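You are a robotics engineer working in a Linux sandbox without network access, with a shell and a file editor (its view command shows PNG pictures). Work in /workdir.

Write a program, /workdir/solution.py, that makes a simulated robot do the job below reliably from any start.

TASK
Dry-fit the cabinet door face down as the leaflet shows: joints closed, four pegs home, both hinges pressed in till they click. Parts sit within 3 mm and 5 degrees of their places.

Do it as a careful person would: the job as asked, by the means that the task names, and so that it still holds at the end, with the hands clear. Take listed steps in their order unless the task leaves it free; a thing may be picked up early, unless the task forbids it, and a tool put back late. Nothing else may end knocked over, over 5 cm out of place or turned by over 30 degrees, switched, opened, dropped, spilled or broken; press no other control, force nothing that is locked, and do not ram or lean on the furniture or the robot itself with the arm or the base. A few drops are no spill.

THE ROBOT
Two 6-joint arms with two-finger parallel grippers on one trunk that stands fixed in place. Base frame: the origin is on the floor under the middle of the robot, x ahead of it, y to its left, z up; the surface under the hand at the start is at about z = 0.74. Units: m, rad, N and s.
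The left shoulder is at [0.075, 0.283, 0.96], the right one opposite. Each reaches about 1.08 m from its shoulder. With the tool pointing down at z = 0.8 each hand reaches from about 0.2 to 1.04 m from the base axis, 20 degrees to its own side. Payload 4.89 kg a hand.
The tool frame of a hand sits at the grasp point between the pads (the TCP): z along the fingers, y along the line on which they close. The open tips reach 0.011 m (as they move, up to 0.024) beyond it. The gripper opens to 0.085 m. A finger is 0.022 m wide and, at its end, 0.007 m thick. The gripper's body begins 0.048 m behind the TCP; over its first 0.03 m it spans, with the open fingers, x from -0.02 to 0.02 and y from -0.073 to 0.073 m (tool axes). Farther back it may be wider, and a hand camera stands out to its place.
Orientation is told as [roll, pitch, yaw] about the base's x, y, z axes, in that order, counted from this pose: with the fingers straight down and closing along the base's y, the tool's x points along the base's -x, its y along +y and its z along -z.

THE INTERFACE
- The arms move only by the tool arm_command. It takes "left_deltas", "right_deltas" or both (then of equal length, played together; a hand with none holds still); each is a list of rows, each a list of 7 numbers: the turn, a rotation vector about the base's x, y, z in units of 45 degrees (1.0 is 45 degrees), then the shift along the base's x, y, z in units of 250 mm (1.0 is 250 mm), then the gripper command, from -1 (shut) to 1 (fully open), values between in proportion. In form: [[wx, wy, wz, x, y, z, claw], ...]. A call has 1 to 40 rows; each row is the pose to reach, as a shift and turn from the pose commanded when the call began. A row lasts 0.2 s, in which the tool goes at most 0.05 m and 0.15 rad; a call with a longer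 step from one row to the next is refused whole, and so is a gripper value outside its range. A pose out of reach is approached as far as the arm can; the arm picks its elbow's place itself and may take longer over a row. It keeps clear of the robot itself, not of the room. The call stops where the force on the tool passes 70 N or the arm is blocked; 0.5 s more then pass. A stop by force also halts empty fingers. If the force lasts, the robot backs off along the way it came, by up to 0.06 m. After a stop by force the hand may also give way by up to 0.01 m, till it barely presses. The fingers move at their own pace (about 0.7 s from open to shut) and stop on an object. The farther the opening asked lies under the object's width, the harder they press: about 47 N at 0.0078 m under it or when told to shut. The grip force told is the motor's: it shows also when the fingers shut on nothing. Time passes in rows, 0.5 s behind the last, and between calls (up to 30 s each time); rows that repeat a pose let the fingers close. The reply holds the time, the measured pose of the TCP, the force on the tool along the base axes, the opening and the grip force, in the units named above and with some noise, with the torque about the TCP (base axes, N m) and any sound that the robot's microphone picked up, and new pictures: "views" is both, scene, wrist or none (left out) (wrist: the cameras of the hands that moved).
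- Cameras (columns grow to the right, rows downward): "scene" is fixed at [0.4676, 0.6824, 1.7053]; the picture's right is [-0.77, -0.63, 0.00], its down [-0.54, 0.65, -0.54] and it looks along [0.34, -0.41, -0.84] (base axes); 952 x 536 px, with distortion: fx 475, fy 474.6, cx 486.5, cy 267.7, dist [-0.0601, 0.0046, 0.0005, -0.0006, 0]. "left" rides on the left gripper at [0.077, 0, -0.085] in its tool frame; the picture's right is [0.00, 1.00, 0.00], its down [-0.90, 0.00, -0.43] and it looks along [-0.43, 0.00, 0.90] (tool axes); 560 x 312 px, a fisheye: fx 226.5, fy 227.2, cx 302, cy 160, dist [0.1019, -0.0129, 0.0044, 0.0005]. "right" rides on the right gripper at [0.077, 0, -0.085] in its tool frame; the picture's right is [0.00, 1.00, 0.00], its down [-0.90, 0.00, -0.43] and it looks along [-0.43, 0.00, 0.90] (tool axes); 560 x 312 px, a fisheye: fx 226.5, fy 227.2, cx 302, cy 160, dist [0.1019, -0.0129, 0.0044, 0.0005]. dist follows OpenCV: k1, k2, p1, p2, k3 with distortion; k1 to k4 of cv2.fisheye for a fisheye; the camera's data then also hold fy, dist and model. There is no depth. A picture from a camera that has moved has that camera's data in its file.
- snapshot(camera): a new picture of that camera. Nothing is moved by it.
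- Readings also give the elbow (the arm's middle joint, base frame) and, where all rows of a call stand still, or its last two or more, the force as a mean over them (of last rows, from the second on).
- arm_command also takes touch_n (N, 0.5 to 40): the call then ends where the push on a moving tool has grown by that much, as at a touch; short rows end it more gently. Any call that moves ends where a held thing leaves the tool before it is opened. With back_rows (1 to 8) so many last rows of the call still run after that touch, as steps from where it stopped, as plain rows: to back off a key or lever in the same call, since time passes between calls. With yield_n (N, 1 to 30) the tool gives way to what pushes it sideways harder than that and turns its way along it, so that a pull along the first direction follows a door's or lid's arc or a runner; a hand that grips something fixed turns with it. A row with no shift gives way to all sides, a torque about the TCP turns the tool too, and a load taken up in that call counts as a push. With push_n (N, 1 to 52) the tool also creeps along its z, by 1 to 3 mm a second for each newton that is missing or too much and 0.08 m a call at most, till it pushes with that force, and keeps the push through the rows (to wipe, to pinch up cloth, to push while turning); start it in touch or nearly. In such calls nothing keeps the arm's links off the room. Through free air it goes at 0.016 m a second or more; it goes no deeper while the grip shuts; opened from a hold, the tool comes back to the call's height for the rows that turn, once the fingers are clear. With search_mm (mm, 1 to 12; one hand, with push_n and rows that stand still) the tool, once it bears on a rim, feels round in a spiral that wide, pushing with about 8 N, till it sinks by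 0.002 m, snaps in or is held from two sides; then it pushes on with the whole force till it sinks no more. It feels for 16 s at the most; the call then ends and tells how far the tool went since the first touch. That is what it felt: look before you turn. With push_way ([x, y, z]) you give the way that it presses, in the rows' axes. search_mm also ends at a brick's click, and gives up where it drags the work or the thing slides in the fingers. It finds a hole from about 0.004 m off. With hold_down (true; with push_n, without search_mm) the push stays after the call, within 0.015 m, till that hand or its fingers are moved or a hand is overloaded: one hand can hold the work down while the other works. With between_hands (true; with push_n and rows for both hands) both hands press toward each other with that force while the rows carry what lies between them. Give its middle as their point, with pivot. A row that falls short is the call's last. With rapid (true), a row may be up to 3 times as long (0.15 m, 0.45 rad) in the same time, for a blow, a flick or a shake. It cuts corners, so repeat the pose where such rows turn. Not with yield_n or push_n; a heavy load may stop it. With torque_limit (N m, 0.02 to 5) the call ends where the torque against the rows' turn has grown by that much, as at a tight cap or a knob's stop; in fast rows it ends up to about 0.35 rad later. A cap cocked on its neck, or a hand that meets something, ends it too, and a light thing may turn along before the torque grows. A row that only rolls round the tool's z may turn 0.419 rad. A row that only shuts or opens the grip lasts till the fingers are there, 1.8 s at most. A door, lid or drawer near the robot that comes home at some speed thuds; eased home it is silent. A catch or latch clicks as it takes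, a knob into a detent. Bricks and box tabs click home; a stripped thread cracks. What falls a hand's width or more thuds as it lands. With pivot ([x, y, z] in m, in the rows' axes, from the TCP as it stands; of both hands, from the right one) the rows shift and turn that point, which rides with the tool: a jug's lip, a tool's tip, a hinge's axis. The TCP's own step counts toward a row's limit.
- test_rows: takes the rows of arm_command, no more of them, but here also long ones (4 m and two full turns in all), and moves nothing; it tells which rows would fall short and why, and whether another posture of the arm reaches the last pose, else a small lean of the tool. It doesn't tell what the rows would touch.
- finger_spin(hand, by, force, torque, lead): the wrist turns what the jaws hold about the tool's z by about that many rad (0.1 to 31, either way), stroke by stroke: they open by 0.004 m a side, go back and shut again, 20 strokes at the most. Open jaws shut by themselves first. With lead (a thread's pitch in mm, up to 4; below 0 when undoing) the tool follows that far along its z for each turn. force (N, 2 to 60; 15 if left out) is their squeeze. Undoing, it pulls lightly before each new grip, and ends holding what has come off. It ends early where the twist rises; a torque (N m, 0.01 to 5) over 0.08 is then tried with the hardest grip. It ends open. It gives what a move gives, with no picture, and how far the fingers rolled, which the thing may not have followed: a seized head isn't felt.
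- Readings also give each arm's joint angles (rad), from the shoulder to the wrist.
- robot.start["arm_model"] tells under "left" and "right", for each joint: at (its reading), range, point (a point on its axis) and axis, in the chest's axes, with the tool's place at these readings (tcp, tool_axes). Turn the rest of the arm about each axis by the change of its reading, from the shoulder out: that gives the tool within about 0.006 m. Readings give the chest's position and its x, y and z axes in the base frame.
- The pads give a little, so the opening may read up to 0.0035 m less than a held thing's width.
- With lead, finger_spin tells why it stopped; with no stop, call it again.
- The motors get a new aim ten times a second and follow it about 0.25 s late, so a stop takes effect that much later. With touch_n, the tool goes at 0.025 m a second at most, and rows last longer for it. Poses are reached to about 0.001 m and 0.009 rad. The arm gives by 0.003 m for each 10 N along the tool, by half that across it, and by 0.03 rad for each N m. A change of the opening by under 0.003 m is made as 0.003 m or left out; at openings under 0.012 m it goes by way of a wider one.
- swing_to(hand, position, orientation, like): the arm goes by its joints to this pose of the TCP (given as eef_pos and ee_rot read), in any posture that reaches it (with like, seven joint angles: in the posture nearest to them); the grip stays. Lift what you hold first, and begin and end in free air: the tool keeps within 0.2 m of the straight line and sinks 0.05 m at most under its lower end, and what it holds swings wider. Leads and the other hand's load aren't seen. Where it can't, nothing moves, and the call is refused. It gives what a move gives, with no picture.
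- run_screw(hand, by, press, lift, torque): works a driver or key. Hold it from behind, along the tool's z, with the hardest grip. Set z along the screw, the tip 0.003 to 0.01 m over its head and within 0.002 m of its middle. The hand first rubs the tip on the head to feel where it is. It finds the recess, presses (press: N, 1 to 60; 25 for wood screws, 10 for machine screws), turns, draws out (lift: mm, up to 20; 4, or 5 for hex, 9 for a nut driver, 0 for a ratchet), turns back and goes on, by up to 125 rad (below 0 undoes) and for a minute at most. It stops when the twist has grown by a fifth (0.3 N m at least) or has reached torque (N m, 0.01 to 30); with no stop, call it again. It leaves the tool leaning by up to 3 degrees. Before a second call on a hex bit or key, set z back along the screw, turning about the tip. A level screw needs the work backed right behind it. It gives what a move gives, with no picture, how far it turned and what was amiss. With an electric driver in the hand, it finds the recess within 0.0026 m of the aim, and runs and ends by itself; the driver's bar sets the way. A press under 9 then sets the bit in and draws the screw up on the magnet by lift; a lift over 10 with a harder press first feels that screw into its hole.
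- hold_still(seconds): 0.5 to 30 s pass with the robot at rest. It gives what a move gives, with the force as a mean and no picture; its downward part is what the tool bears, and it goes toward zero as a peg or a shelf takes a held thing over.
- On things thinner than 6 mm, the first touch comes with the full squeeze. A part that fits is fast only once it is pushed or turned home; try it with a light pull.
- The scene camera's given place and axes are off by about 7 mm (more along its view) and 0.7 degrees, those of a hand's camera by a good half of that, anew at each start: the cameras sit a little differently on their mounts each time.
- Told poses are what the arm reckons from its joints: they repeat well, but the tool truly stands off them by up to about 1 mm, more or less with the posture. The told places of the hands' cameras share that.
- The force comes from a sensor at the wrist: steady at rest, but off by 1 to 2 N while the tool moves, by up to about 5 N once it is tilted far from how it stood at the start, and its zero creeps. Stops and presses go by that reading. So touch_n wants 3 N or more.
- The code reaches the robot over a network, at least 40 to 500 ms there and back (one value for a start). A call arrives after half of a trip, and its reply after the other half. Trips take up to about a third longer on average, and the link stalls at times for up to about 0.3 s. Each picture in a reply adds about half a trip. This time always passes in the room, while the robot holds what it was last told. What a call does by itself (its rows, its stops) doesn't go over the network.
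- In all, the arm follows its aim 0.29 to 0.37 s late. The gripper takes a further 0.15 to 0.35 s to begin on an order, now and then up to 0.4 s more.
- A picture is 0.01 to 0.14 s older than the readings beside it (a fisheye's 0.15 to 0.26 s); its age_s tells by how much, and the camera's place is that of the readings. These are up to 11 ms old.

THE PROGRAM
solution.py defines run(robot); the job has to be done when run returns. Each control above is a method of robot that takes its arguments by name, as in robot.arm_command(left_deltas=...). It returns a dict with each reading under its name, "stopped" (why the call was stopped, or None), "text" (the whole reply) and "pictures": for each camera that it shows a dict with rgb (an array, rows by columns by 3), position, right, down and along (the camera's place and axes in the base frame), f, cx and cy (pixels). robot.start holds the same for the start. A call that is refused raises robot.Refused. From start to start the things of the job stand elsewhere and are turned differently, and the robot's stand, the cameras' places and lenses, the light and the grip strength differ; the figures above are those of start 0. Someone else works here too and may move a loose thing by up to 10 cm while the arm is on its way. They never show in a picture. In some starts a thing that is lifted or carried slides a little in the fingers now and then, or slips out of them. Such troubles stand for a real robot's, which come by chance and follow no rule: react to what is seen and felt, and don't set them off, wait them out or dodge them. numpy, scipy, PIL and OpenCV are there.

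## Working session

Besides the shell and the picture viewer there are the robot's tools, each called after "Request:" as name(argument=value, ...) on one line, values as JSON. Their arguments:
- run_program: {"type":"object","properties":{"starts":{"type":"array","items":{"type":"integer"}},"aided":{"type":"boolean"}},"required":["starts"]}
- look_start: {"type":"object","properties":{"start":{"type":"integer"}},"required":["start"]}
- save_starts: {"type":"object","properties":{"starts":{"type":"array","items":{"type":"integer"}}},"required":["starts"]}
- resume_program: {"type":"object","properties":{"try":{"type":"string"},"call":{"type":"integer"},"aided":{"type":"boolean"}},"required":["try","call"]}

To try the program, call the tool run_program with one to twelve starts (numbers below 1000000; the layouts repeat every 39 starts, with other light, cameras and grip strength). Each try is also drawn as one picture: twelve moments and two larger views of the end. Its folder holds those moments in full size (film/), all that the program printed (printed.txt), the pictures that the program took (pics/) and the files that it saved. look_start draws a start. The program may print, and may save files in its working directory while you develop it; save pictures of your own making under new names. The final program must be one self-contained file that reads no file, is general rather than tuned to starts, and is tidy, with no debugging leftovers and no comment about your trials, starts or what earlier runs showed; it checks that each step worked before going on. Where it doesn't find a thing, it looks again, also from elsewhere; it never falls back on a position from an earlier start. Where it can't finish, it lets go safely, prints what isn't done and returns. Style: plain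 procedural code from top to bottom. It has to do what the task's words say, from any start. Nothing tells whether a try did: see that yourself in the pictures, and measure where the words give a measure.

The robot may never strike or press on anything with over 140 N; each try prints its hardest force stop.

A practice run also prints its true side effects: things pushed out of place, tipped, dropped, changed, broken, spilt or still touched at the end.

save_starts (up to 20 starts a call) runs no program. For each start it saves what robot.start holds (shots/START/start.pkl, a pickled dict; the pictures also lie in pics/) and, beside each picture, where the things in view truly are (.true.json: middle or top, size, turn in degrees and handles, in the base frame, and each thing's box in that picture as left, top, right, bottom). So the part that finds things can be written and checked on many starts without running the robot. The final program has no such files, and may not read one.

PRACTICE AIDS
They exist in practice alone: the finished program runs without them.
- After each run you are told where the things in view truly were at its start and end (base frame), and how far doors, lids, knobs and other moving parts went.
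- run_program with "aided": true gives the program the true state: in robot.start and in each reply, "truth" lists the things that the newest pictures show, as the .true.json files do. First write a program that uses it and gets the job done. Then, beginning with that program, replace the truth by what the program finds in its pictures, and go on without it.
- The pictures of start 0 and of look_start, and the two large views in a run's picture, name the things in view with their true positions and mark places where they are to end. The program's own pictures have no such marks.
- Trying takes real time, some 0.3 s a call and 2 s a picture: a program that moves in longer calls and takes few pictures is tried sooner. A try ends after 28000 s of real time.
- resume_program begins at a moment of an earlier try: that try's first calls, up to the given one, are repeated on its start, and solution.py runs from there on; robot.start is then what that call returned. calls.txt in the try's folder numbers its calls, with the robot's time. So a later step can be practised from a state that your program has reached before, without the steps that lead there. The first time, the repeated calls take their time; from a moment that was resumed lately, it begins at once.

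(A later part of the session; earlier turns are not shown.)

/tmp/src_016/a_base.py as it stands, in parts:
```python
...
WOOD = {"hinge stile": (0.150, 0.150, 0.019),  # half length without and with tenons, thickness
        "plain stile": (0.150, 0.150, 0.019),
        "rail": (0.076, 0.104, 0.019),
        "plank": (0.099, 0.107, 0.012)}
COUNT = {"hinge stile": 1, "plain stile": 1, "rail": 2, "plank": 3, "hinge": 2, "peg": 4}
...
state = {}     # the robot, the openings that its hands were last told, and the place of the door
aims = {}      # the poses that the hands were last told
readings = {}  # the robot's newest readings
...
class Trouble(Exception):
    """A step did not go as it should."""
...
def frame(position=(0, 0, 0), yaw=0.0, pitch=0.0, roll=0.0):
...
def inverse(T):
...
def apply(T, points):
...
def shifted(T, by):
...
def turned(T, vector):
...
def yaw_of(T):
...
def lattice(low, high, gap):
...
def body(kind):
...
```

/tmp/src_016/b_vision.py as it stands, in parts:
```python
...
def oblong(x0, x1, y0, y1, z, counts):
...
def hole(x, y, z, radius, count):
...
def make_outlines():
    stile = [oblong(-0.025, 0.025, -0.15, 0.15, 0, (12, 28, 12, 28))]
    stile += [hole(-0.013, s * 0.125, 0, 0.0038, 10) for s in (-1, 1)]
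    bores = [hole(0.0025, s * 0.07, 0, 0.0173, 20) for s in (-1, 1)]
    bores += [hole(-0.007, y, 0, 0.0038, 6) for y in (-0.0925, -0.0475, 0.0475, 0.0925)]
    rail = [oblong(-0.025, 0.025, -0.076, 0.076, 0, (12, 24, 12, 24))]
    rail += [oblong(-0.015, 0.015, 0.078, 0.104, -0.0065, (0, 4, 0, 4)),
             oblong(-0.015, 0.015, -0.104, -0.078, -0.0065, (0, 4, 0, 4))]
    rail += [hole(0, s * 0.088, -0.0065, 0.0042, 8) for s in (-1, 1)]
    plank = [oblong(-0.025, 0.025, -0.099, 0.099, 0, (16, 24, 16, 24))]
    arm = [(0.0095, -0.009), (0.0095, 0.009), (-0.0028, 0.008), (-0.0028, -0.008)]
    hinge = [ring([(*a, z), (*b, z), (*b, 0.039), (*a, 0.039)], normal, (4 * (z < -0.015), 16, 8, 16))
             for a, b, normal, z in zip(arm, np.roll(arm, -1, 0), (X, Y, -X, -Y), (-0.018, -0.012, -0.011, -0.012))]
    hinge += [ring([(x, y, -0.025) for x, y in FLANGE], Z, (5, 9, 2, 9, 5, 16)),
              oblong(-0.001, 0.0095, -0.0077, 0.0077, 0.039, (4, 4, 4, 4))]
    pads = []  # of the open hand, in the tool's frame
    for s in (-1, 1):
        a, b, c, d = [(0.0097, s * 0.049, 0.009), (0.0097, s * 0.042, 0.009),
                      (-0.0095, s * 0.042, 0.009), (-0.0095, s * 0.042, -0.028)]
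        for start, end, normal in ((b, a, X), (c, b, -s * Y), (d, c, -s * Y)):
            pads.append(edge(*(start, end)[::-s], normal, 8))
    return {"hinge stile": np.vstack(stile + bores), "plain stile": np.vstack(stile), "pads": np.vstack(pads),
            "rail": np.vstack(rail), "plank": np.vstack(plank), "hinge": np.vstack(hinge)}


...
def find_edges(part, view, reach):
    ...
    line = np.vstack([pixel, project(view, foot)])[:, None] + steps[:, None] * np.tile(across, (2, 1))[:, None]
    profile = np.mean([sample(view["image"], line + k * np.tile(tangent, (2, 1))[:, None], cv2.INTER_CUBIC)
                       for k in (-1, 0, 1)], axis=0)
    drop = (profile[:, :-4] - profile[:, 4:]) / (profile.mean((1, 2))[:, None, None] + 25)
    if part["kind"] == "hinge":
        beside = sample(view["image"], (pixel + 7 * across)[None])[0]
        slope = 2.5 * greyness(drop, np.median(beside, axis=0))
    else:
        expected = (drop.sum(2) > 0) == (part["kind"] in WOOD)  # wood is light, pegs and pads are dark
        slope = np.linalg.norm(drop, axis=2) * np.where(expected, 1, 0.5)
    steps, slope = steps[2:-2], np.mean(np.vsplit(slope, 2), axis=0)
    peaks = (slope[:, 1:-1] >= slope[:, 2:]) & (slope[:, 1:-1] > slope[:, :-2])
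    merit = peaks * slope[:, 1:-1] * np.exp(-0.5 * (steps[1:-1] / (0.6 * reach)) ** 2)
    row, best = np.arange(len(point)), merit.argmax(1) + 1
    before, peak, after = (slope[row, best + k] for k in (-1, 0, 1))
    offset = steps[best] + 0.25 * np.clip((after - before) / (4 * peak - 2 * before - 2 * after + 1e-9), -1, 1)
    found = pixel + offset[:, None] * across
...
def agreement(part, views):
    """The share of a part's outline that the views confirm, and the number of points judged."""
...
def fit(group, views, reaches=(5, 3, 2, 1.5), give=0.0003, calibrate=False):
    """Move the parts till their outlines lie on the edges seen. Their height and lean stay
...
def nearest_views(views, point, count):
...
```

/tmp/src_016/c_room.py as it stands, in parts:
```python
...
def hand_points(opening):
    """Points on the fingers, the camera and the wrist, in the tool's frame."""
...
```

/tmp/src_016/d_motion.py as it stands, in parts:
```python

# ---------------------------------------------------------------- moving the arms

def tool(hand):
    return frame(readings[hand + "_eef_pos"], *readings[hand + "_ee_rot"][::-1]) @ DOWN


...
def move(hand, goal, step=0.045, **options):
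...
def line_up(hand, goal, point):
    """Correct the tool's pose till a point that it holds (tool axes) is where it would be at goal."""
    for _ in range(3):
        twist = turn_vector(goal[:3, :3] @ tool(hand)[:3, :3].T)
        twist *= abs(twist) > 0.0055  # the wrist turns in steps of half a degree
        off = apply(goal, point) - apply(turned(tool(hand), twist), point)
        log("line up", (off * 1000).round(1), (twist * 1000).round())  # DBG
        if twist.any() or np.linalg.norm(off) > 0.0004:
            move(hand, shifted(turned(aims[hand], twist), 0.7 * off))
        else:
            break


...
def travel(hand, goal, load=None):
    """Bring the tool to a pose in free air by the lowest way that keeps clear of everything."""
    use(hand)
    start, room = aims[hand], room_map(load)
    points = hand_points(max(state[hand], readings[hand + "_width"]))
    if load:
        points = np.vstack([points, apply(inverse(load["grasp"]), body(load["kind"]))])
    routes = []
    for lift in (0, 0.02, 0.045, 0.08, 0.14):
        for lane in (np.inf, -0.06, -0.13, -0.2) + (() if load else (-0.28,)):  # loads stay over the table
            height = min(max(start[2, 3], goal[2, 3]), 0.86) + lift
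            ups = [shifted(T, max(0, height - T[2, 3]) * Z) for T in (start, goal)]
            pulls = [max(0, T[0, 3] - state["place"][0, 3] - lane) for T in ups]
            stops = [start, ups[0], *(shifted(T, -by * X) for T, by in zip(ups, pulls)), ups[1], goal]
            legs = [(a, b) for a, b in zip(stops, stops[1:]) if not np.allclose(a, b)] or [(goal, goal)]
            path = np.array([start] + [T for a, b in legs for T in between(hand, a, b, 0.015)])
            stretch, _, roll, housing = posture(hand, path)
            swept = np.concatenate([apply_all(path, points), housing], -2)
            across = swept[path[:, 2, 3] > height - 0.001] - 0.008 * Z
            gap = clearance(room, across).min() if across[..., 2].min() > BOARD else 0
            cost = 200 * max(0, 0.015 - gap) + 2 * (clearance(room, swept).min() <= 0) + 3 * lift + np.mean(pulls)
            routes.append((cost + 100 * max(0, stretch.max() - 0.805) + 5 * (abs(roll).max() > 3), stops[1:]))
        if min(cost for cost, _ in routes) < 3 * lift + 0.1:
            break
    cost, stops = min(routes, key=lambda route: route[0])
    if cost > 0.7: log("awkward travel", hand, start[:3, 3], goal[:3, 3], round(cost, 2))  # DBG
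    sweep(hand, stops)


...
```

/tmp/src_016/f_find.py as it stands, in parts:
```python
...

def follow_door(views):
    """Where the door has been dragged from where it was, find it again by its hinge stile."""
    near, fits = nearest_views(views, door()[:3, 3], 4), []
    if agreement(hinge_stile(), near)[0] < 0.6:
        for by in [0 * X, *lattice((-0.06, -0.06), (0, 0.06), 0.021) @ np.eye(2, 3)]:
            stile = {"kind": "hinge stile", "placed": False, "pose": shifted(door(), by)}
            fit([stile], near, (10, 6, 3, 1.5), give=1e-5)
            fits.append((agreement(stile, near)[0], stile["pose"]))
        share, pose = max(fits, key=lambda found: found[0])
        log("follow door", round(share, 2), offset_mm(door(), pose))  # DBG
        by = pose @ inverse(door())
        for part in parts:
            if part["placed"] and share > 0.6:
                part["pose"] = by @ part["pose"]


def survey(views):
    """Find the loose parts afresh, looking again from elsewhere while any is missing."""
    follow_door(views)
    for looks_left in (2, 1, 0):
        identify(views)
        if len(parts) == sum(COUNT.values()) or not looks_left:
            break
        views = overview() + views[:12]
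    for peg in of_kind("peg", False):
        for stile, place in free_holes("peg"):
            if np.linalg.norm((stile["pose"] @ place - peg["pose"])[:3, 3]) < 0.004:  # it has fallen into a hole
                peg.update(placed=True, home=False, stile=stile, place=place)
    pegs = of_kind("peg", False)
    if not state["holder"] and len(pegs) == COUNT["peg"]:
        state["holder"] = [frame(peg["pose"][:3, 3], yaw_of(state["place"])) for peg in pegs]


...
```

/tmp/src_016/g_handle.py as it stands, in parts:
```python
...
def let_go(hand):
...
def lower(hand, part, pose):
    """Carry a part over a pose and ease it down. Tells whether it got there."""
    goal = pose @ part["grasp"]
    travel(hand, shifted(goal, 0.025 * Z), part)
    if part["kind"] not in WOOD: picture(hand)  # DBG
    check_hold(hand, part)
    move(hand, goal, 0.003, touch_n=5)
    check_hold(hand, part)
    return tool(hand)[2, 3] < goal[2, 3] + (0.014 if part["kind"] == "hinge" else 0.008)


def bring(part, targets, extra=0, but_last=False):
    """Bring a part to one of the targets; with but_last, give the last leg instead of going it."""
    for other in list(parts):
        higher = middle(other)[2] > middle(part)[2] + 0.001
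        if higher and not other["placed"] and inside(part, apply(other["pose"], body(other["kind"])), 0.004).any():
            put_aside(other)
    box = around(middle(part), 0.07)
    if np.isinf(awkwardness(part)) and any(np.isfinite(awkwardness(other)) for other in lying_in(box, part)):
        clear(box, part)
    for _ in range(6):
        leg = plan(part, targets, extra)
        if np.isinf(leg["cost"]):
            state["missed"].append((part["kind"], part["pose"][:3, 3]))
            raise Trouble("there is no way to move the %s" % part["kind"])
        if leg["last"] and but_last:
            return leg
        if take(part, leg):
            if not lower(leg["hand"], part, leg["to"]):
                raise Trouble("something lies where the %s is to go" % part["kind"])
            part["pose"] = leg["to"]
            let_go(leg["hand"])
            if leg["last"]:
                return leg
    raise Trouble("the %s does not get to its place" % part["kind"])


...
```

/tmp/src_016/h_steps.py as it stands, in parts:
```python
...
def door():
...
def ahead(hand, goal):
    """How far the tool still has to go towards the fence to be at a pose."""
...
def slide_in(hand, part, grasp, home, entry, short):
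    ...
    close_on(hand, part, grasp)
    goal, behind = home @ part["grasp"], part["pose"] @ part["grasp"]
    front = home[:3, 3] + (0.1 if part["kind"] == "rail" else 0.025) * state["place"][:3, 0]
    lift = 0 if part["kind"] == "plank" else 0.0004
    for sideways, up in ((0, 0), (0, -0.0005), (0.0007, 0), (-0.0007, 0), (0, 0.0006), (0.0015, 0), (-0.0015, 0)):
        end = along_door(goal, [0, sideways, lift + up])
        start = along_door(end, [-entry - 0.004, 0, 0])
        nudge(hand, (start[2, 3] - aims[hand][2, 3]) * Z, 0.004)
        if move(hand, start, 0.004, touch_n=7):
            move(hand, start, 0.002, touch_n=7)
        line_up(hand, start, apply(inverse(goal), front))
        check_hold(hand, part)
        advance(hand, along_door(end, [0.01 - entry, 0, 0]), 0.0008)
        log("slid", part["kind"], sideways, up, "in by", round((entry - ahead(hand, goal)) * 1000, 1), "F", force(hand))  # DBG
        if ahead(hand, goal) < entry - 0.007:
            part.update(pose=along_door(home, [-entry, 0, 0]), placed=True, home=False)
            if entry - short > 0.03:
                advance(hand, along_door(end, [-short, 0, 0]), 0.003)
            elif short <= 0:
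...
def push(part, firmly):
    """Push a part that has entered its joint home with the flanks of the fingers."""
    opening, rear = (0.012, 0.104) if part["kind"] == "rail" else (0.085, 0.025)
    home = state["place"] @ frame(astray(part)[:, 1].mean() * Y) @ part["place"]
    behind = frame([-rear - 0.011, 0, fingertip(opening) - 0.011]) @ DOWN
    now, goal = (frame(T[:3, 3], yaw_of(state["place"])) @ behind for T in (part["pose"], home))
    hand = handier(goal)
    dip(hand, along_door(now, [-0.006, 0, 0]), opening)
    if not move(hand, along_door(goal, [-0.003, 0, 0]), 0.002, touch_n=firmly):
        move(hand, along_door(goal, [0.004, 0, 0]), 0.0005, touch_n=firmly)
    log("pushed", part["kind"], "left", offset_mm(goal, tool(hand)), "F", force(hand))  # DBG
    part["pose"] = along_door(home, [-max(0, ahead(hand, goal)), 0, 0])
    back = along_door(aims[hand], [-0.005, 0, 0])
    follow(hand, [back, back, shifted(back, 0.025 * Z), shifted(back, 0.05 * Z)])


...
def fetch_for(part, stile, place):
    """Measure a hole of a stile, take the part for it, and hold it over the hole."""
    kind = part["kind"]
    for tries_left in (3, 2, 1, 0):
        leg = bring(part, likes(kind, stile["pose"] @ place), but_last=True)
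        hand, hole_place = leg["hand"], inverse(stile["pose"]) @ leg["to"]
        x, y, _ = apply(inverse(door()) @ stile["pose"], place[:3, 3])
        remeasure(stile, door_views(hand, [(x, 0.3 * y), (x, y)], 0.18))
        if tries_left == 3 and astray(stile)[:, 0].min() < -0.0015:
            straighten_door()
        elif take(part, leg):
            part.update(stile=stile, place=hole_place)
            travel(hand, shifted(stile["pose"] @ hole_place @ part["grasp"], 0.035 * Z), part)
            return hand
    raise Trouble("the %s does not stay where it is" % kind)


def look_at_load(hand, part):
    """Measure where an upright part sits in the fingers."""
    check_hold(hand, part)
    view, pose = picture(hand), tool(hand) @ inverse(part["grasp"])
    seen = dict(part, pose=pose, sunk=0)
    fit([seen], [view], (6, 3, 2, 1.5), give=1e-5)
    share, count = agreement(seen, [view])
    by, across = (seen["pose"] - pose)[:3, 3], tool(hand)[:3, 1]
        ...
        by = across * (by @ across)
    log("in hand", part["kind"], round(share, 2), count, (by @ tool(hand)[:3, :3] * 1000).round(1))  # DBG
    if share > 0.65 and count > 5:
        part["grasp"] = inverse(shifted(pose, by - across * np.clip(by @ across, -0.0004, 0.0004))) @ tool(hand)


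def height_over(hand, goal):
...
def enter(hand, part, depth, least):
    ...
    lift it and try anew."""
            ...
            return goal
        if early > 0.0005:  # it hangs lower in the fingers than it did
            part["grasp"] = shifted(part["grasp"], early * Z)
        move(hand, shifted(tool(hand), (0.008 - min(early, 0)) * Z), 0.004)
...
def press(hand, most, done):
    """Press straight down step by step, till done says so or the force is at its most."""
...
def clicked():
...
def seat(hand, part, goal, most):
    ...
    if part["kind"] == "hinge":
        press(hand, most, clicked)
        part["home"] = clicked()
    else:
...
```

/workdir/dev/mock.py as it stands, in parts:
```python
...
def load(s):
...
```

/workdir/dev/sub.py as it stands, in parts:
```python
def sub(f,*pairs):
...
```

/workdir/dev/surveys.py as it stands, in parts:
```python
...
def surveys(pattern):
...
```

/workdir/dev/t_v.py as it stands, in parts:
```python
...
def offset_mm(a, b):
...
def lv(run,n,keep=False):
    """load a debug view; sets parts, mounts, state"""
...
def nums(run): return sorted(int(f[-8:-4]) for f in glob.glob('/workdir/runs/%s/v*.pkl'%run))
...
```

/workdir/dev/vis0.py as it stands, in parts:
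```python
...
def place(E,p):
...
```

View /tmp/a.png

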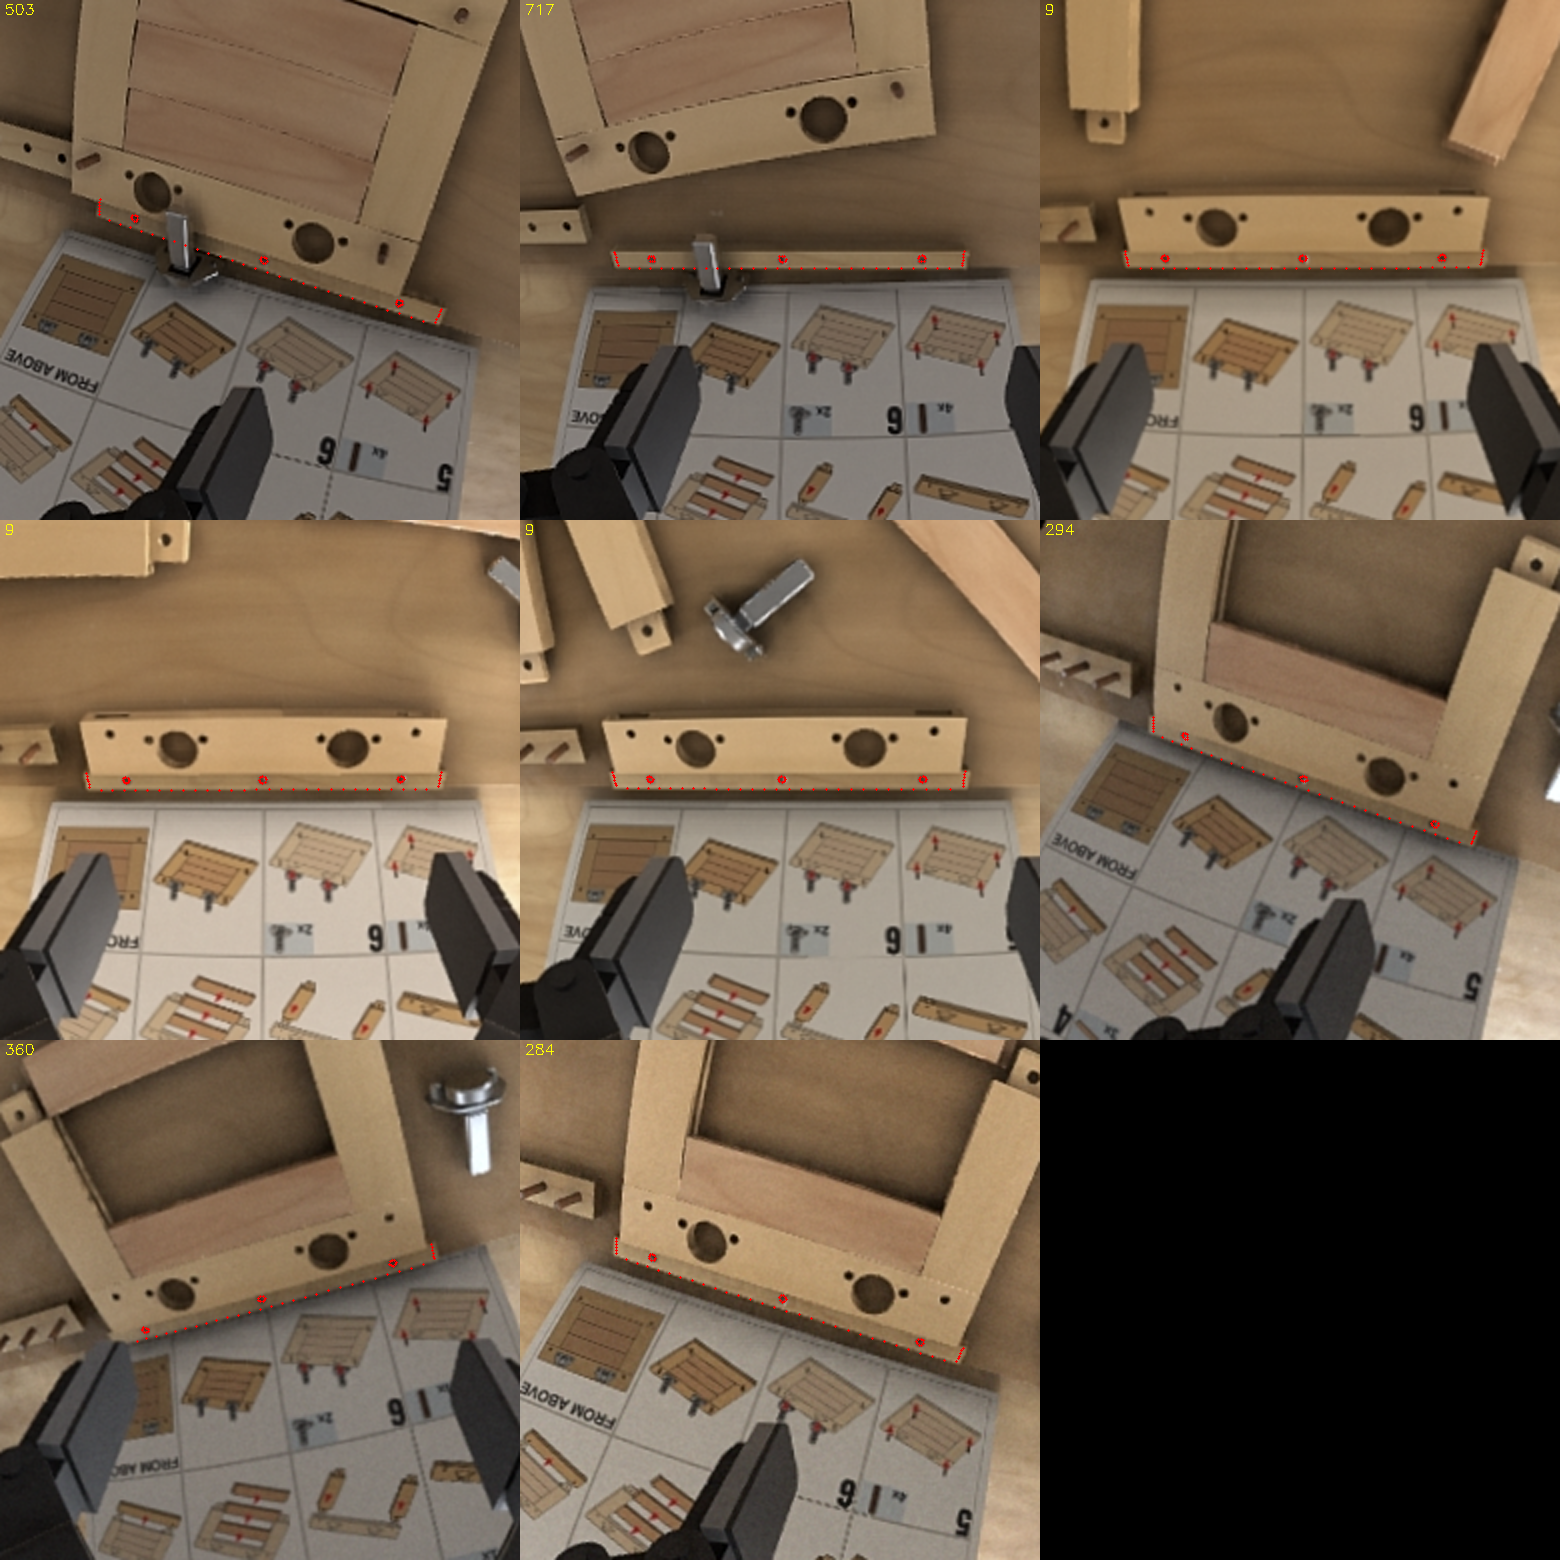

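```bash
cd /workdir; cat > /tmp/e.py <<'E'
exec(open('/workdir/dev/sub.py').read())
sub('b_vision.py',
 ('''    pads = []  # of the open hand''','''    fence = [oblong(0.025, 0.0436, -0.156, 0.156, -0.005, (6, 28, 6, 0))]
    fence += [hole(0.0338, y, -0.005, 0.0033, 8) for y in (-0.12, 0, 0.12)]
    pads = []  # of the open hand'''),
 ('''    return {"hinge stile": np.vstack(stile + bores), "plain stile": np.vstack(stile), "pads": np.vstack(pads),
            "rail": np.vstack(rail), "plank": np.vstack(plank), "hinge": np.vstack(hinge)}
''','''    edges = {"hinge stile": stile + bores, "plain stile": stile, "rail": rail, "plank": plank,
             "hinge": hinge, "fence": fence, "pads": pads}
    return {kind: np.vstack(rows) for kind, rows in edges.items()}
'''),
 ('''(drop.sum(2) > 0) == (part["kind"] in WOOD)  # wood is light, pegs and pads are dark''','''(drop.sum(2) < 0) == (part["kind"] in ("peg", "pads"))  # these are dark, the rest is light'''))
sub('f_find.py',
 (('def follow_door(views):','def survey(views):'),'''def displacement(kind, pose, views, reach):
    """How the fence or the hinge stile has been pushed from a pose, by up to about reach."""
    starts = lattice(-reach * np.array([1, 1, 0.3]), reach * np.array([1, 1, 0.3]), 0.021)
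    for x, y, swing in [np.zeros(3), *sorted(starts, key=np.linalg.norm)]:
        thing = {"kind": kind, "placed": False, "pose": pose @ frame([x, y, 0], swing / 0.15)}
        near = nearest_views(views, thing["pose"][:3, 3], 4)
        fit([thing], near, (9, 5, 3, 1.5), give=1e-5)
        if agreement(thing, near)[0] > 0.62:
            log("displacement", kind, round(agreement(thing, near)[0], 2), offset_mm(pose, thing["pose"]), np.array([x, y, swing]))  # DBG
            ends = [-0.15 * Y, 0.15 * Y]
            if abs(apply(thing["pose"], ends) - apply(pose, ends)).max() > 0.002:
                return thing["pose"] @ inverse(pose)
            break
    else: log("displacement", kind, "not found")  # DBG
    return np.eye(4)


def follow_door(views):
    """Where the board, or the door on it, has been pushed, take note of its new place."""
    board = displacement("fence", state["place"], views, 0.04)
    state["place"] = board @ state["place"]
    state["holder"] = [board @ T for T in state["holder"]]
    by = displacement("hinge stile", door(), views, 0.1)
    for part in parts:
        if part["placed"]:
            part["pose"] = by @ part["pose"]


'''))
sub('d_motion.py',
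 ('''        if twist.any() or np.linalg.norm(off) > 0.0004:
            move(hand, shifted(turned(aims[hand], twist), 0.7 * off))
        else:
            break
''','''        if not twist.any() and np.linalg.norm(off) < 0.0004:
            break
        if move(hand, shifted(turned(aims[hand], twist), 0.7 * off), touch_n=5):
            break
'''),
 ('''    points = hand_points(max(state[hand], readings[hand + "_width"]))
    if load:
        points = np.vstack([points, apply(inverse(load["grasp"]), body(load["kind"]))])
    routes = []
''','''    carried = apply(inverse(load["grasp"]), body(load["kind"])) if load else np.zeros((0, 3))
    points = np.vstack([carried, hand_points(max(state[hand], readings[hand + "_width"]))])
    routes = []
'''),
 ('''            across = swept[path[:, 2, 3] > height - 0.001] - 0.008 * Z
''','''            across = swept[path[:, 2, 3] > height - 0.001]
            across[:, len(carried):, 2] -= 0.008
            across[:, :len(carried), 2] -= SAG[load["kind"]] if load else 0
'''),
 ('''def tool(hand):''','''SAG = dict.fromkeys(COUNT, 0.015) | {"hinge": 0.035}  # how far a part can slide down in the fingers


def tool(hand):'''),
 ('''moving the arms

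SAG''','''moving the arms

SAG'''))
sub('g_handle.py',
 ('shifted(goal, 0.025 * Z), part)','shifted(goal, (SAG[part["kind"]] + 0.01) * Z), part)'),
 ('''    return tool(hand)[2, 3] < goal[2, 3] + (0.014 if part["kind"] == "hinge" else 0.008)''','''    return tool(hand)[2, 3] < goal[2, 3] + SAG[part["kind"]] - 0.007'''))
sub('h_steps.py',
 ('''        if move(hand, start, 0.004, touch_n=7):
            move(hand, start, 0.002, touch_n=7)
''','''        if move(hand, start, 0.004, touch_n=7) and move(hand, start, 0.002, touch_n=7) and ahead(hand, start) > 0.003:
            break
'''),
 ('''    now, goal = (frame(T[:3, 3], yaw_of(state["place"])) @ behind for T in (part["pose"], home))
''','''    now, goal = (frame(T[:3, 3], yaw_of(T @ inverse(part["place"]))) @ behind for T in (part["pose"], home))
'''),
 ('''            travel(hand, shifted(stile["pose"] @ hole_place @ part["grasp"], 0.035 * Z), part)''',
  '''            travel(hand, shifted(stile["pose"] @ hole_place @ part["grasp"], (SAG[kind] + 0.02) * Z), part)'''),
 ('''    if share > 0.65 and count > 5:''','''    if share < 0.3 and count > 8:
        raise Trouble("the %s has turned in the fingers" % part["kind"])
    if share > 0.65 and count > 5:'''),
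 ('''        if early > 0.0005:  # it hangs lower in the fingers than it did
''','''        if early > 0.012:
            raise Trouble("the %s has slid in the fingers" % part["kind"])
        if early > 0.0005:  # it hangs a little lower in the fingers than it did
'''),
 ('''        press(hand, most, clicked)
''','''        press(hand, most, lambda: clicked() or height_over(hand, goal) < -0.004)
'''))
E
python3 /tmp/e.py; cat > dev/t_fence.py <<'E'
exec(open('/workdir/dev/t_v.py').read())
sys.path.insert(0,'/workdir/dev')
from surveys import surveys
import time
def log(*a): print(*a[1:],end=' | ')
for run,n,ns in surveys(sys.argv[1]):
    if len(sys.argv)>2 and '%s:%d'%(run[-3:],n) not in sys.argv[2:]: continue
    vs=[lv(run,k) for k in ns]
    if n<60: lv(run,[k for k in nums(run) if k>n][0])
    t0=time.time();print(run[-3:],n,end=' ');follow_door(vs);print('%.0fs'%(time.time()-t0))
E
export OMP_NUM_THREADS=1 OPENBLAS_NUM_THREADS=1; python3 dev/t_fence.py '016*' 167:48 167:520 167:603 167:734 168:48 169:48 170:48 171:48 172:48 173:48 174:48 175:48 175:311 175:377 176:48 177:48 177:301 178:48 | sed 's/\[0. 0. 0.\]//g'
```

```text
167 48 fence 0.87 [ 0.  -0.5 -0. ] -0.19deg  | hinge stile 0.98 [-0.1 -0.2 -0. ] -0.07deg  | 0s
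167 520 fence 0.83 [ 0.2 -0.6  0. ] -0.12deg  | hinge stile 0.91 [  0.1 -33.7  -0. ] 0.08deg [ 0.   -0.02 -0.01] | 1s
167 603 fence 0.82 [ 0.2 -0.3  0. ] -0.03deg  | hinge stile 0.89 [-0.2 -0.3  0. ] -0.03deg  | 0s
167 734 fence 0.82 [ 0.1 -0.4  0. ] 0.04deg  | hinge stile 0.96 [-78.5 -30.8  -0. ] 8.92deg [-0.08 -0.02  0.01] | 21s
168 48 fence 0.86 [-0.1  0.1  0. ] 0.02deg  | hinge stile 0.97 [ 0.4 -0.1  0. ] 0.00deg  | 0s
169 48 fence 0.85 [-0.1 -0.6  0. ] 0.00deg  | hinge stile 0.94 [ 0.3 -0.1  0. ] 0.13deg  | 0s
170 48 fence 0.87 [-0. -1. -0.] -0.03deg  | hinge stile 0.95 [-0.1 -0.3 -0. ] 0.02deg  | 0s
171 48 fence 0.85 [-0.3 -0.2  0. ] -0.11deg  | hinge stile 0.97 [-0.3 -0.1  0. ] -0.07deg  | 0s
172 48 fence 0.85 [ 0.1 -0.3  0. ] -0.06deg  | hinge stile 0.96 [-0.1  0.2  0. ] 0.02deg  | 0s
173 48 fence 0.84 [ 0.3 -0.2 -0. ] -0.09deg  | hinge stile 0.95 [ 0.1  0.1 -0. ] 0.05deg  | 0s
174 48 fence 0.84 [-0.1 -0.1 -0. ] -0.06deg  | hinge stile 0.99 [-0.1 -0.1  0. ] -0.07deg  | 0s
175 48 fence 0.82 [-0.   0.1  0. ] -0.09deg  | hinge stile 0.97 [-0.1  0.1  0. ] -0.02deg  | 0s
175 311 fence 0.84 [22.9 -5.7  0. ] -2.11deg [0.02 0.   0.  ] | hinge stile 0.89 [23.1 -5.1  0. ] -2.12deg [ 0.02  0.   -0.01] | 1s
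175 377 fence 0.85 [22.6 -4.9  0. ] -2.17deg [0.02 0.   0.  ] | hinge stile 0.88 [-0.6 -0.   0. ] -0.03deg  | 0s
176 48 fence 0.84 [ 0.2 -1.   0. ] -0.06deg  | hinge stile 0.95 [-0.1 -0.1  0. ] -0.03deg  | 0s
177 48 fence 0.85 [-0.3 -0.4 -0. ] -0.05deg  | hinge stile 0.98 [-0.1 -0.3 -0. ] -0.03deg  | 0s
177 301 fence 0.87 [-0.1 -0.   0. ] -0.05deg  | hinge stile 0.9 [-0.2 -0.1 -0. ] -0.06deg  | 0s
178 48 fence 0.86 [ 0.1 -0.5 -0. ] -0.11deg  | hinge stile 0.96 [-0.1 -0.3 -0. ] -0.12deg  | 0s
```

```bash
cd /workdir; ls runs/016_start167/ck*.pkl | tail -8; ls runs/016_start175/ck*.pkl | head -8; MT=14 python3 build.py runs/016_start167/ck0436.pkl
```

```text
runs/016_start167/ck0335.pkl
runs/016_start167/ck0375.pkl
runs/016_start167/ck0405.pkl
runs/016_start167/ck0436.pkl
runs/016_start167/ck0491.pkl
runs/016_start167/ck0576.pkl
runs/016_start167/ck0636.pkl
runs/016_start167/ck0682.pkl
runs/016_start175/ck0000.pkl
runs/016_start175/ck0048.pkl
runs/016_start175/ck0076.pkl
runs/016_start175/ck0139.pkl
runs/016_start175/ck0143.pkl
runs/016_start175/ck0190.pkl
runs/016_start175/ck0311.pkl
runs/016_start175/ck0346.pkl
1918 lines
```

Request:
resume_program(try="016_start167", call=436)

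```text
start 167: the program ran to its end; ended at 1307 s after 256 calls; force stops 0; side effects: none; picture: runs/017_start167/film.png
truly, at the start (base frame, m): plain stile middle [0.775, -0.255, 0.758], turned 0.0 degrees; grooved rail middle [0.784, -0.021, 0.758], turned -13.0 degrees; grooved rail middle [0.735, -0.17, 0.758], turned 90.0 degrees; beadboard plank middle [0.711, 0.28, 0.755], turned 105.0 degrees; beadboard plank middle [0.735, 0.43, 0.755], turned 0.0 degrees; beadboard plank middle [0.715, 0.518, 0.755], turned -179.0 degrees; walnut peg middle [0.9, -0.07, 0.769], turned -90.0 degrees; walnut peg middle [0.9, -0.11, 0.769], turned -90.0 degrees; walnut peg middle [0.9, -0.15, 0.769], turned -90.0 degrees; walnut peg middle [0.9, -0.19, 0.769], turned -90.0 degrees; cup hinge middle [0.932, 0.473, 0.758], turned 88.0 degrees; cup hinge middle [0.811, 0.29, 0.761], turned -133.0 degrees; door parts board middle [0.775, 0.13, 0.751], turned -90.0 degrees; hinge stile middle [0.9, 0.13, 0.758], turned -90.0 degrees; cabinet door leaflet middle [1.067, 0.133, 0.873], turned -89.0 degrees
truly, at the end (base frame, m): plain stile middle [0.698, 0.13, 0.758], turned 90.0 degrees; grooved rail middle [0.799, 0.005, 0.758], turned 90.0 degrees; grooved rail middle [0.799, 0.255, 0.758], turned -90.0 degrees; beadboard plank middle [0.75, 0.131, 0.761], turned 90.0 degrees; beadboard plank middle [0.85, 0.13, 0.761], turned 90.0 degrees; beadboard plank middle [0.8, 0.13, 0.761], turned 90.0 degrees; walnut peg middle [0.887, 0.004, 0.772], turned -105.0 degrees; walnut peg middle [0.887, 0.254, 0.772], turned -90.0 degrees; walnut peg middle [0.711, 0.255, 0.772], turned -46.0 degrees; walnut peg middle [0.711, 0.005, 0.772],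 turned 89.0 degrees; cup hinge middle [0.903, 0.06, 0.795], turned -90.0 degrees; cup hinge middle [0.903, 0.2, 0.795], turned -90.0 degrees
Setback: something lies where the hinge is to go
Setback: a part slipped out of the left hand
```

```bash
cd /workdir; grep -n "^##" runs/017_start167/trace.txt | grep -v "line up\|remeasure\|press \|candidates" | cut -c1-190 | head -50; grep -B8 -A8 "something lies" runs/017_start167/trace.txt | cut -c1-170
```

```text
1:## [436 832s] ==== step hinge cpu 1
2:## [436 832s] take hinge [0.8864 0.3669 0.761 ] yaw 30.0 lean 104.0 left cost 3.6 tool [0.879 0.363 0.776] [   0.   52. -150.] -> [0.705 0.375 0.792] [ -0. -52. -30.] False
9:## [445 856s] confirm hinge 0.88 hinge [0.8863 0.3678 0.761 ] yaw 29.7 lean 104.0 moved [-0.1  0.8  0. ] -0.27deg
17:## [453 871s] TROUBLE something lies where the hinge is to go 
38:## [486 921s] displacement fence 0.86 [-0.  -0.8 -0. ] -0.10deg [0. 0. 0.]
39:## [486 921s] displacement hinge stile 0.86 [ 0.3 -0.4 -0. ] 0.00deg [0. 0. 0.]
41:## [486 921s] found 0.98 hinge [0.9367 0.3882 0.7566] yaw 14.9 lean 96.7
42:## [486 921s] found 0.94 hinge [0.9337 0.4734 0.7584] yaw 177.8 lean 110.2
49:## [493 948s] door off [[[0.6, 0.9], [1.0, 0.8]], [[0.1, 0.8], [0.1, 0.8]]]
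50:## [493 948s] ==== step hinge cpu 24
51:## [493 948s] take hinge [0.9337 0.4734 0.7584] yaw 177.8 lean 110.2 left cost 5.8 tool [0.937 0.473 0.78 ] [-0. -9. -2.] -> [0.736 0.384 0.782] [  0. -15. 150.] False
55:## [499 960s] confirm hinge 0.79 hinge [0.9327 0.4726 0.7584] yaw 178.4 lean 109.0 moved [-1.  -0.8  0. ] 0.59deg
65:## [509 980s] take hinge [0.7364 0.3837 0.761 ] yaw -30.0 lean 104.0 left cost 3.6 tool [0.729 0.388 0.776] [  0.  52. 150.] -> [0.705 0.477 0.792] [ -0. -52. -30.] False
69:## [515 993s] confirm hinge 0.95 hinge [0.7376 0.3836 0.761 ] yaw -30.0 lean 104.0 moved [ 1.3 -0.1  0. ] -0.03deg
82:## [529 1020s] take hinge [0.7196 0.4686 0.788 ] yaw 150.0 lean 0.0 left cost 0.9 tool [0.721 0.468 0.795] [  0. -25. 150.] -> [0.902 0.059 0.802] [ -0. -25.  -0.] True
87:## [536 1031s] confirm hinge 0.92 hinge [0.7202 0.4685 0.788 ] yaw 150.7 lean 0.0 moved [ 0.6 -0.  -0. ] 0.72deg
94:## [543 1044s] in hand hinge 0.59 38 [-0.   1.6  0. ]
103:## [548 1052s] entered hinge 0 0 -2.7 F [-2.6 -0.1  0.3]
117:## [555 1060s] HEARD snap
119:## [555 1060s] hinge at [-1.   0.1  3.8] -0.03deg True
123:## [559 1064s] ==== step hinge cpu 37
124:## [559 1064s] take hinge [0.9367 0.3882 0.7566] yaw 14.9 lean 96.7 left cost 5.6 tool [0.933 0.388 0.778] [ -1. -13.  15.] -> [0.714 0.486 0.782] [  0. -20.   0.] False
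128:## [565 1076s] confirm hinge 0.96 hinge [0.9362 0.3888 0.757 ] yaw 11.8 lean 96.6 moved [-0.5  0.6  0.4] -3.08deg
137:## [574 1093s] take hinge [0.7196 0.4855 0.761 ] yaw -0.0 lean 104.0 left cost 3.5 tool [0.711 0.486 0.776] [  0. -52.   0.] -> [0.711 0.483 0.792] [  0.  52. 120.] False
141:## [580 1105s] confirm hinge 0.89 hinge [0.7208 0.4862 0.761 ] yaw 0.2 lean 104.0 moved [1.2 0.6 0. ] 0.25deg
154:## [594 1133s] take hinge [0.7196 0.4686 0.788 ] yaw 120.0 lean 0.0 left cost 0.7 tool [0.72  0.467 0.795] [  0. -25. 120.] -> [0.902 0.199 0.802] [ -0. -25.   0.] True
158:## [600 1142s] confirm hinge 0.92 hinge [0.7192 0.4684 0.788 ] yaw 119.7 lean 0.0 moved [-0.4 -0.2 -0. ] -0.26deg
164:## [605 1153s] STOPPED stopped in row 12 (left hand): the held thing left the tool; the commanded pose is now the measured one
165:## [605 1153s] TROUBLE a part slipped out of the left hand 
181:## [632 1188s] displacement fence 0.8 [-0.2 -0.9  0. ] -0.07deg [0. 0. 0.]
182:## [632 1188s] displacement hinge stile 0.75 [-0.3 -0.1  0. ] 0.06deg [0. 0. 0.]
184:## [632 1188s] found 0.92 hinge [0.7521 0.2921 0.7708] yaw 72.3 lean 90.6
191:## [639 1212s] door off [[[0.6, 0.6], [0.7, 0.5]], [[0.2, 1.0], [0.2, 1.0]]]
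192:## [639 1212s] ==== step hinge cpu 65
193:## [639 1212s] take hinge [0.7521 0.2921 0.7708] yaw 72.3 lean 90.6 left cost 5.3 tool [0.751 0.288 0.787] [  1. -39.  72.] -> [0.711 0.483 0.792] [  0.  52. 120.] False
197:## [645 1226s] confirm hinge 0.93 hinge [0.7528 0.2914 0.7707] yaw 70.4 lean 87.0 moved [ 0.7 -0.7 -0.1] -1.85deg
209:## [658 1253s] take hinge [0.7196 0.4686 0.788 ] yaw 120.0 lean 0.0 left cost 0.7 tool [0.72  0.467 0.795] [  0. -25. 120.] -> [0.902 0.2   0.802] [  0. -25.   0.] True
213:## [664 1262s] confirm hinge 0.93 hinge [0.7208 0.4674 0.788 ] yaw 120.1 lean 0.0 moved [ 1.1 -1.2 -0. ] 0.07deg
219:## [670 1274s] in hand hinge 0.59 39 [-0.   0.6 -0. ]
228:## [675 1283s] entered hinge 0 0 6.0 F [-1.5 -0.3 -1. ]
240:## [681 1291s] HEARD snap
242:## [681 1291s] hinge at [-0.4 -0.1  0.1] -0.11deg True
246:## [685 1295s] ==== step hinge cpu 73
252:## [691 1302s] door off [[[0.7, 0.5], [0.7, 0.8]], [[0.0, 0.9], [0.0, 0.9]]]
## [445 856s] confirm hinge 0.88 hinge [0.8863 0.3678 0.761 ] yaw 29.7 lean 104.0 moved [-0.1  0.8  0. ] -0.27deg
446 858.2 l n=3  e=[-0.6 -0.7 -0.4] p=[0.8594, 0.3521, 0.7928] r=[-0.003, 0.911, -2.625] F=[-2.4, -0.3, 1.1] w=0.0316  
447 860.3 l n=7 {'touch_n': 7} e=[-0.4 -0.  -0.5] p=[0.8788, 0.3637, 0.7755] r=[-0.003, 0.911, -2.625] F=[-2.2, -0.9, 0.6] w=0.0316  
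448 861.8 l n=2  e=[-0.4 -0.  -0.5] p=[0.8788, 0.3637, 0.7755] r=[-0.003, 0.911, -2.625] F=[-2.7, -0.8, 0.9] w=0.0179  
449 863.1 l n=3  e=[ 0.1 -0.1 -0.4] p=[0.8793, 0.3636, 0.8056] r=[-0.003, 0.911, -2.625] F=[-2.2, -0.3, -0.5] w=0.0179  
450 867.8 l n=19  e=[ 0.  -0.3 -0.2] p=[0.7154, 0.3739, 0.8576] r=[0.199, -0.86, -0.733] F=[-2.3, -2.2, -2.2] w=0.0179  
451 869.3 l n=4  e=[-0.3 -0.4  0.2] p=[0.7055, 0.3744, 0.838] r=[-0.005, -0.904, -0.516] F=[-2.3, -1.7, -0.6] w=0.0179  
453 870.6 l n=16 {'touch_n': 5} e=[0. 0. 0.] p=[0.7055, 0.3744, 0.838] r=[-0.003, -0.906, -0.518] F=[-2.1, -2.0, -0.6] w=0.0179 stopped in row 3 (left hand): the force on
## [453 871s] TROUBLE something lies where the hinge is to go 
454 871.7 l n=2  e=[-0.2 -0.2 -0.7] p=[0.7053, 0.3742, 0.8573] r=[-0.005, -0.904, -0.517] F=[-2.0, -1.6, -2.6] w=0.0179  
455 876.0 l n=17  e=[ 0.3 -0.3  0.1] p=[0.8695, 0.3639, 0.8581] r=[0.192, 0.873, -2.421] F=[-2.5, -0.7, 0.1] w=0.0179  
456 877.5 l n=4  e=[ 0.1  0.1 -0.3] p=[0.879, 0.3637, 0.8202] r=[-0.002, 0.913, -2.623] F=[-2.4, 0.1, -0.5] w=0.0179  
458 881.5 l n=16 {'touch_n': 5} e=[ 0.2  0.3 -0.3] p=[0.8791, 0.3639, 0.7752] r=[-0.002, 0.914, -2.623] F=[-1.9, -0.7, 0.3] w=0.0179  
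459 883.0 l n=2  e=[ 0.1  0.3 -0.4] p=[0.879, 0.3639, 0.7751] r=[-0.002, 0.913, -2.623] F=[-2.0, -0.8, 1.2] w=0.0291  
460 884.3 l n=3  e=[ 0.1  0.3 -0.6] p=[0.8309, 0.3364, 0.8178] r=[0.0, 0.914, -2.623] F=[-2.1, 0.0, 0.2] w=0.0288  
461 889.6 l n=23  e=[ 0.3  0.1 -0.7] p=[0.6959, 0.6243, 1.011] r=[0.138, -0.131, -0.279] F=[-0.5, 0.0, 0.6] w=0.0851  
462 891.8 l n=7  e=[0.6 0.1 0.2] p=[0.6606, 0.7001, 1.0202] r=[0.0, 0.002, 0.349] F=[0.0, -0.4, 0.7] w=0.0851  
```

```bash
cd /workdir; cat > /tmp/e.py <<'E'
exec(open('/workdir/dev/sub.py').read())
sub('d_motion.py',('{"hinge": 0.035}','{"hinge": 0.045}'))
sub('g_handle.py',
 ('''goal[2, 3] + SAG[part["kind"]] - 0.007''','''goal[2, 3] + 0.008'''),
 ('''            if not lower(leg["hand"], part, leg["to"]):
                raise Trouble("something lies where the %s is to go" % part["kind"])
            part["pose"] = leg["to"]
            let_go(leg["hand"])
''','''            landed = lower(leg["hand"], part, leg["to"])
            if landed or part["kind"] not in WOOD:  # a small part that has slid is best left on the free spot
                part["pose"] = leg["to"]
                let_go(leg["hand"])
            if not landed:
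                raise Trouble("the %s touches down too early" % part["kind"])
'''))
E
python3 /tmp/e.py; python3 - <<'E'
import pickle
d=pickle.load(open('/workdir/runs/016_start167/v0706.pkl','rb'))
st=d['state'];st['held']=None;st['left']=0.029;st['step']=6
pickle.dump(dict(parts=d['parts'],mounts=d['mounts'],state=st,aims={},calls=709),open('/tmp/ck.pkl','wb'))
E
grep -A12 "^707 " runs/016_start167/trace.txt | cut -c1-130 | head -5; MT=14 python3 build.py /tmp/ck.pkl
```

```text
707 1425.2 l n=9 {'touch_n': 5} e=[-0.   0.4  0.1] p=[0.9095, 0.0693, 0.7966] r=[-0.03, -0.239, -0.111] F=[-1.8, -0.5, -0.5] w=0.0
708 1426.7 l n=2  e=[-0.   0.4  0.1] p=[0.9095, 0.0693, 0.7966] r=[-0.03, -0.239, -0.111] F=[-1.3, -0.2, 0.0] w=0.0288  
709 1428.0 l n=3  e=[ 0.7  0.2 -0.1] p=[0.894, 0.0729, 0.8644] r=[-0.03, -0.241, -0.112] F=[-0.8, 0.0, -0.6] w=0.0288  
710 1432.7 l n=20  e=[-0.2  0.5 -0.2] p=[0.6598, 0.6605, 1.0198] r=[-0.002, 0.002, -0.002] F=[0.2, 0.1, 0.6] w=0.0851  
712 1435.1 l n=8  e=[0.2 0.  0. ] p=[0.6602, 0.43, 1.02] r=[-0.002, 0.002, -0.002] F=[0.2, 1.1, 0.5] w=0.0851  
1920 lines
```

Request:
resume_program(try="016_start167", call=709)

```text
start 167: the program ran to its end; ended at 2207 s after 324 calls; force stops 0; side effects: none; picture: runs/018_start167/film.png
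truly, at the start (base frame, m): plain stile middle [0.775, -0.255, 0.758], turned 0.0 degrees; grooved rail middle [0.784, -0.021, 0.758], turned -13.0 degrees; grooved rail middle [0.735, -0.17, 0.758], turned 90.0 degrees; beadboard plank middle [0.711, 0.28, 0.755], turned 105.0 degrees; beadboard plank middle [0.735, 0.43, 0.755], turned 0.0 degrees; beadboard plank middle [0.715, 0.518, 0.755], turned -179.0 degrees; walnut peg middle [0.9, -0.07, 0.769], turned -90.0 degrees; walnut peg middle [0.9, -0.11, 0.769], turned -90.0 degrees; walnut peg middle [0.9, -0.15, 0.769], turned -90.0 degrees; walnut peg middle [0.9, -0.19, 0.769], turned -90.0 degrees; cup hinge middle [0.932, 0.473, 0.758], turned 88.0 degrees; cup hinge middle [0.811, 0.29, 0.761], turned -133.0 degrees; door parts board middle [0.775, 0.13, 0.751], turned -90.0 degrees; hinge stile middle [0.9, 0.13, 0.758], turned -90.0 degrees; cabinet door leaflet middle [1.067, 0.133, 0.873], turned -89.0 degrees
truly, at the end (base frame, m): plain stile middle [0.699, 0.129, 0.758], turned 90.0 degrees; grooved rail middle [0.799, 0.004, 0.758], turned 90.0 degrees; grooved rail middle [0.8, 0.254, 0.758], turned -90.0 degrees; beadboard plank middle [0.75, 0.129, 0.761], turned 90.0 degrees; beadboard plank middle [0.85, 0.129, 0.761], turned 90.0 degrees; beadboard plank middle [0.8, 0.129, 0.761], turned 90.0 degrees; walnut peg middle [0.887, 0.003, 0.772], turned -105.0 degrees; walnut peg middle [0.887, 0.253, 0.772], turned -75.0 degrees; walnut peg middle [0.712, 0.253, 0.772], turned -45.0 degrees; walnut peg middle [0.712, 0.004, 0.772], turned 76.0 degrees; cup hinge middle [0.933, 0.473, 0.758], turned 88.0 degrees; cup hinge middle [0.944, 0.044, 0.766], turned -79.0 degrees
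Setback: a hinge is not where it was
Setback: there is no way to move the hinge
Setback: there is no way to move the hinge
Setback: there is no way to move the hinge
Setback: there is no way to move the hinge
Setback: a hinge is not where it was
Setback: there is no way to move the hinge
Setback: there is no way to move the hinge
Not done: door, hinge
```

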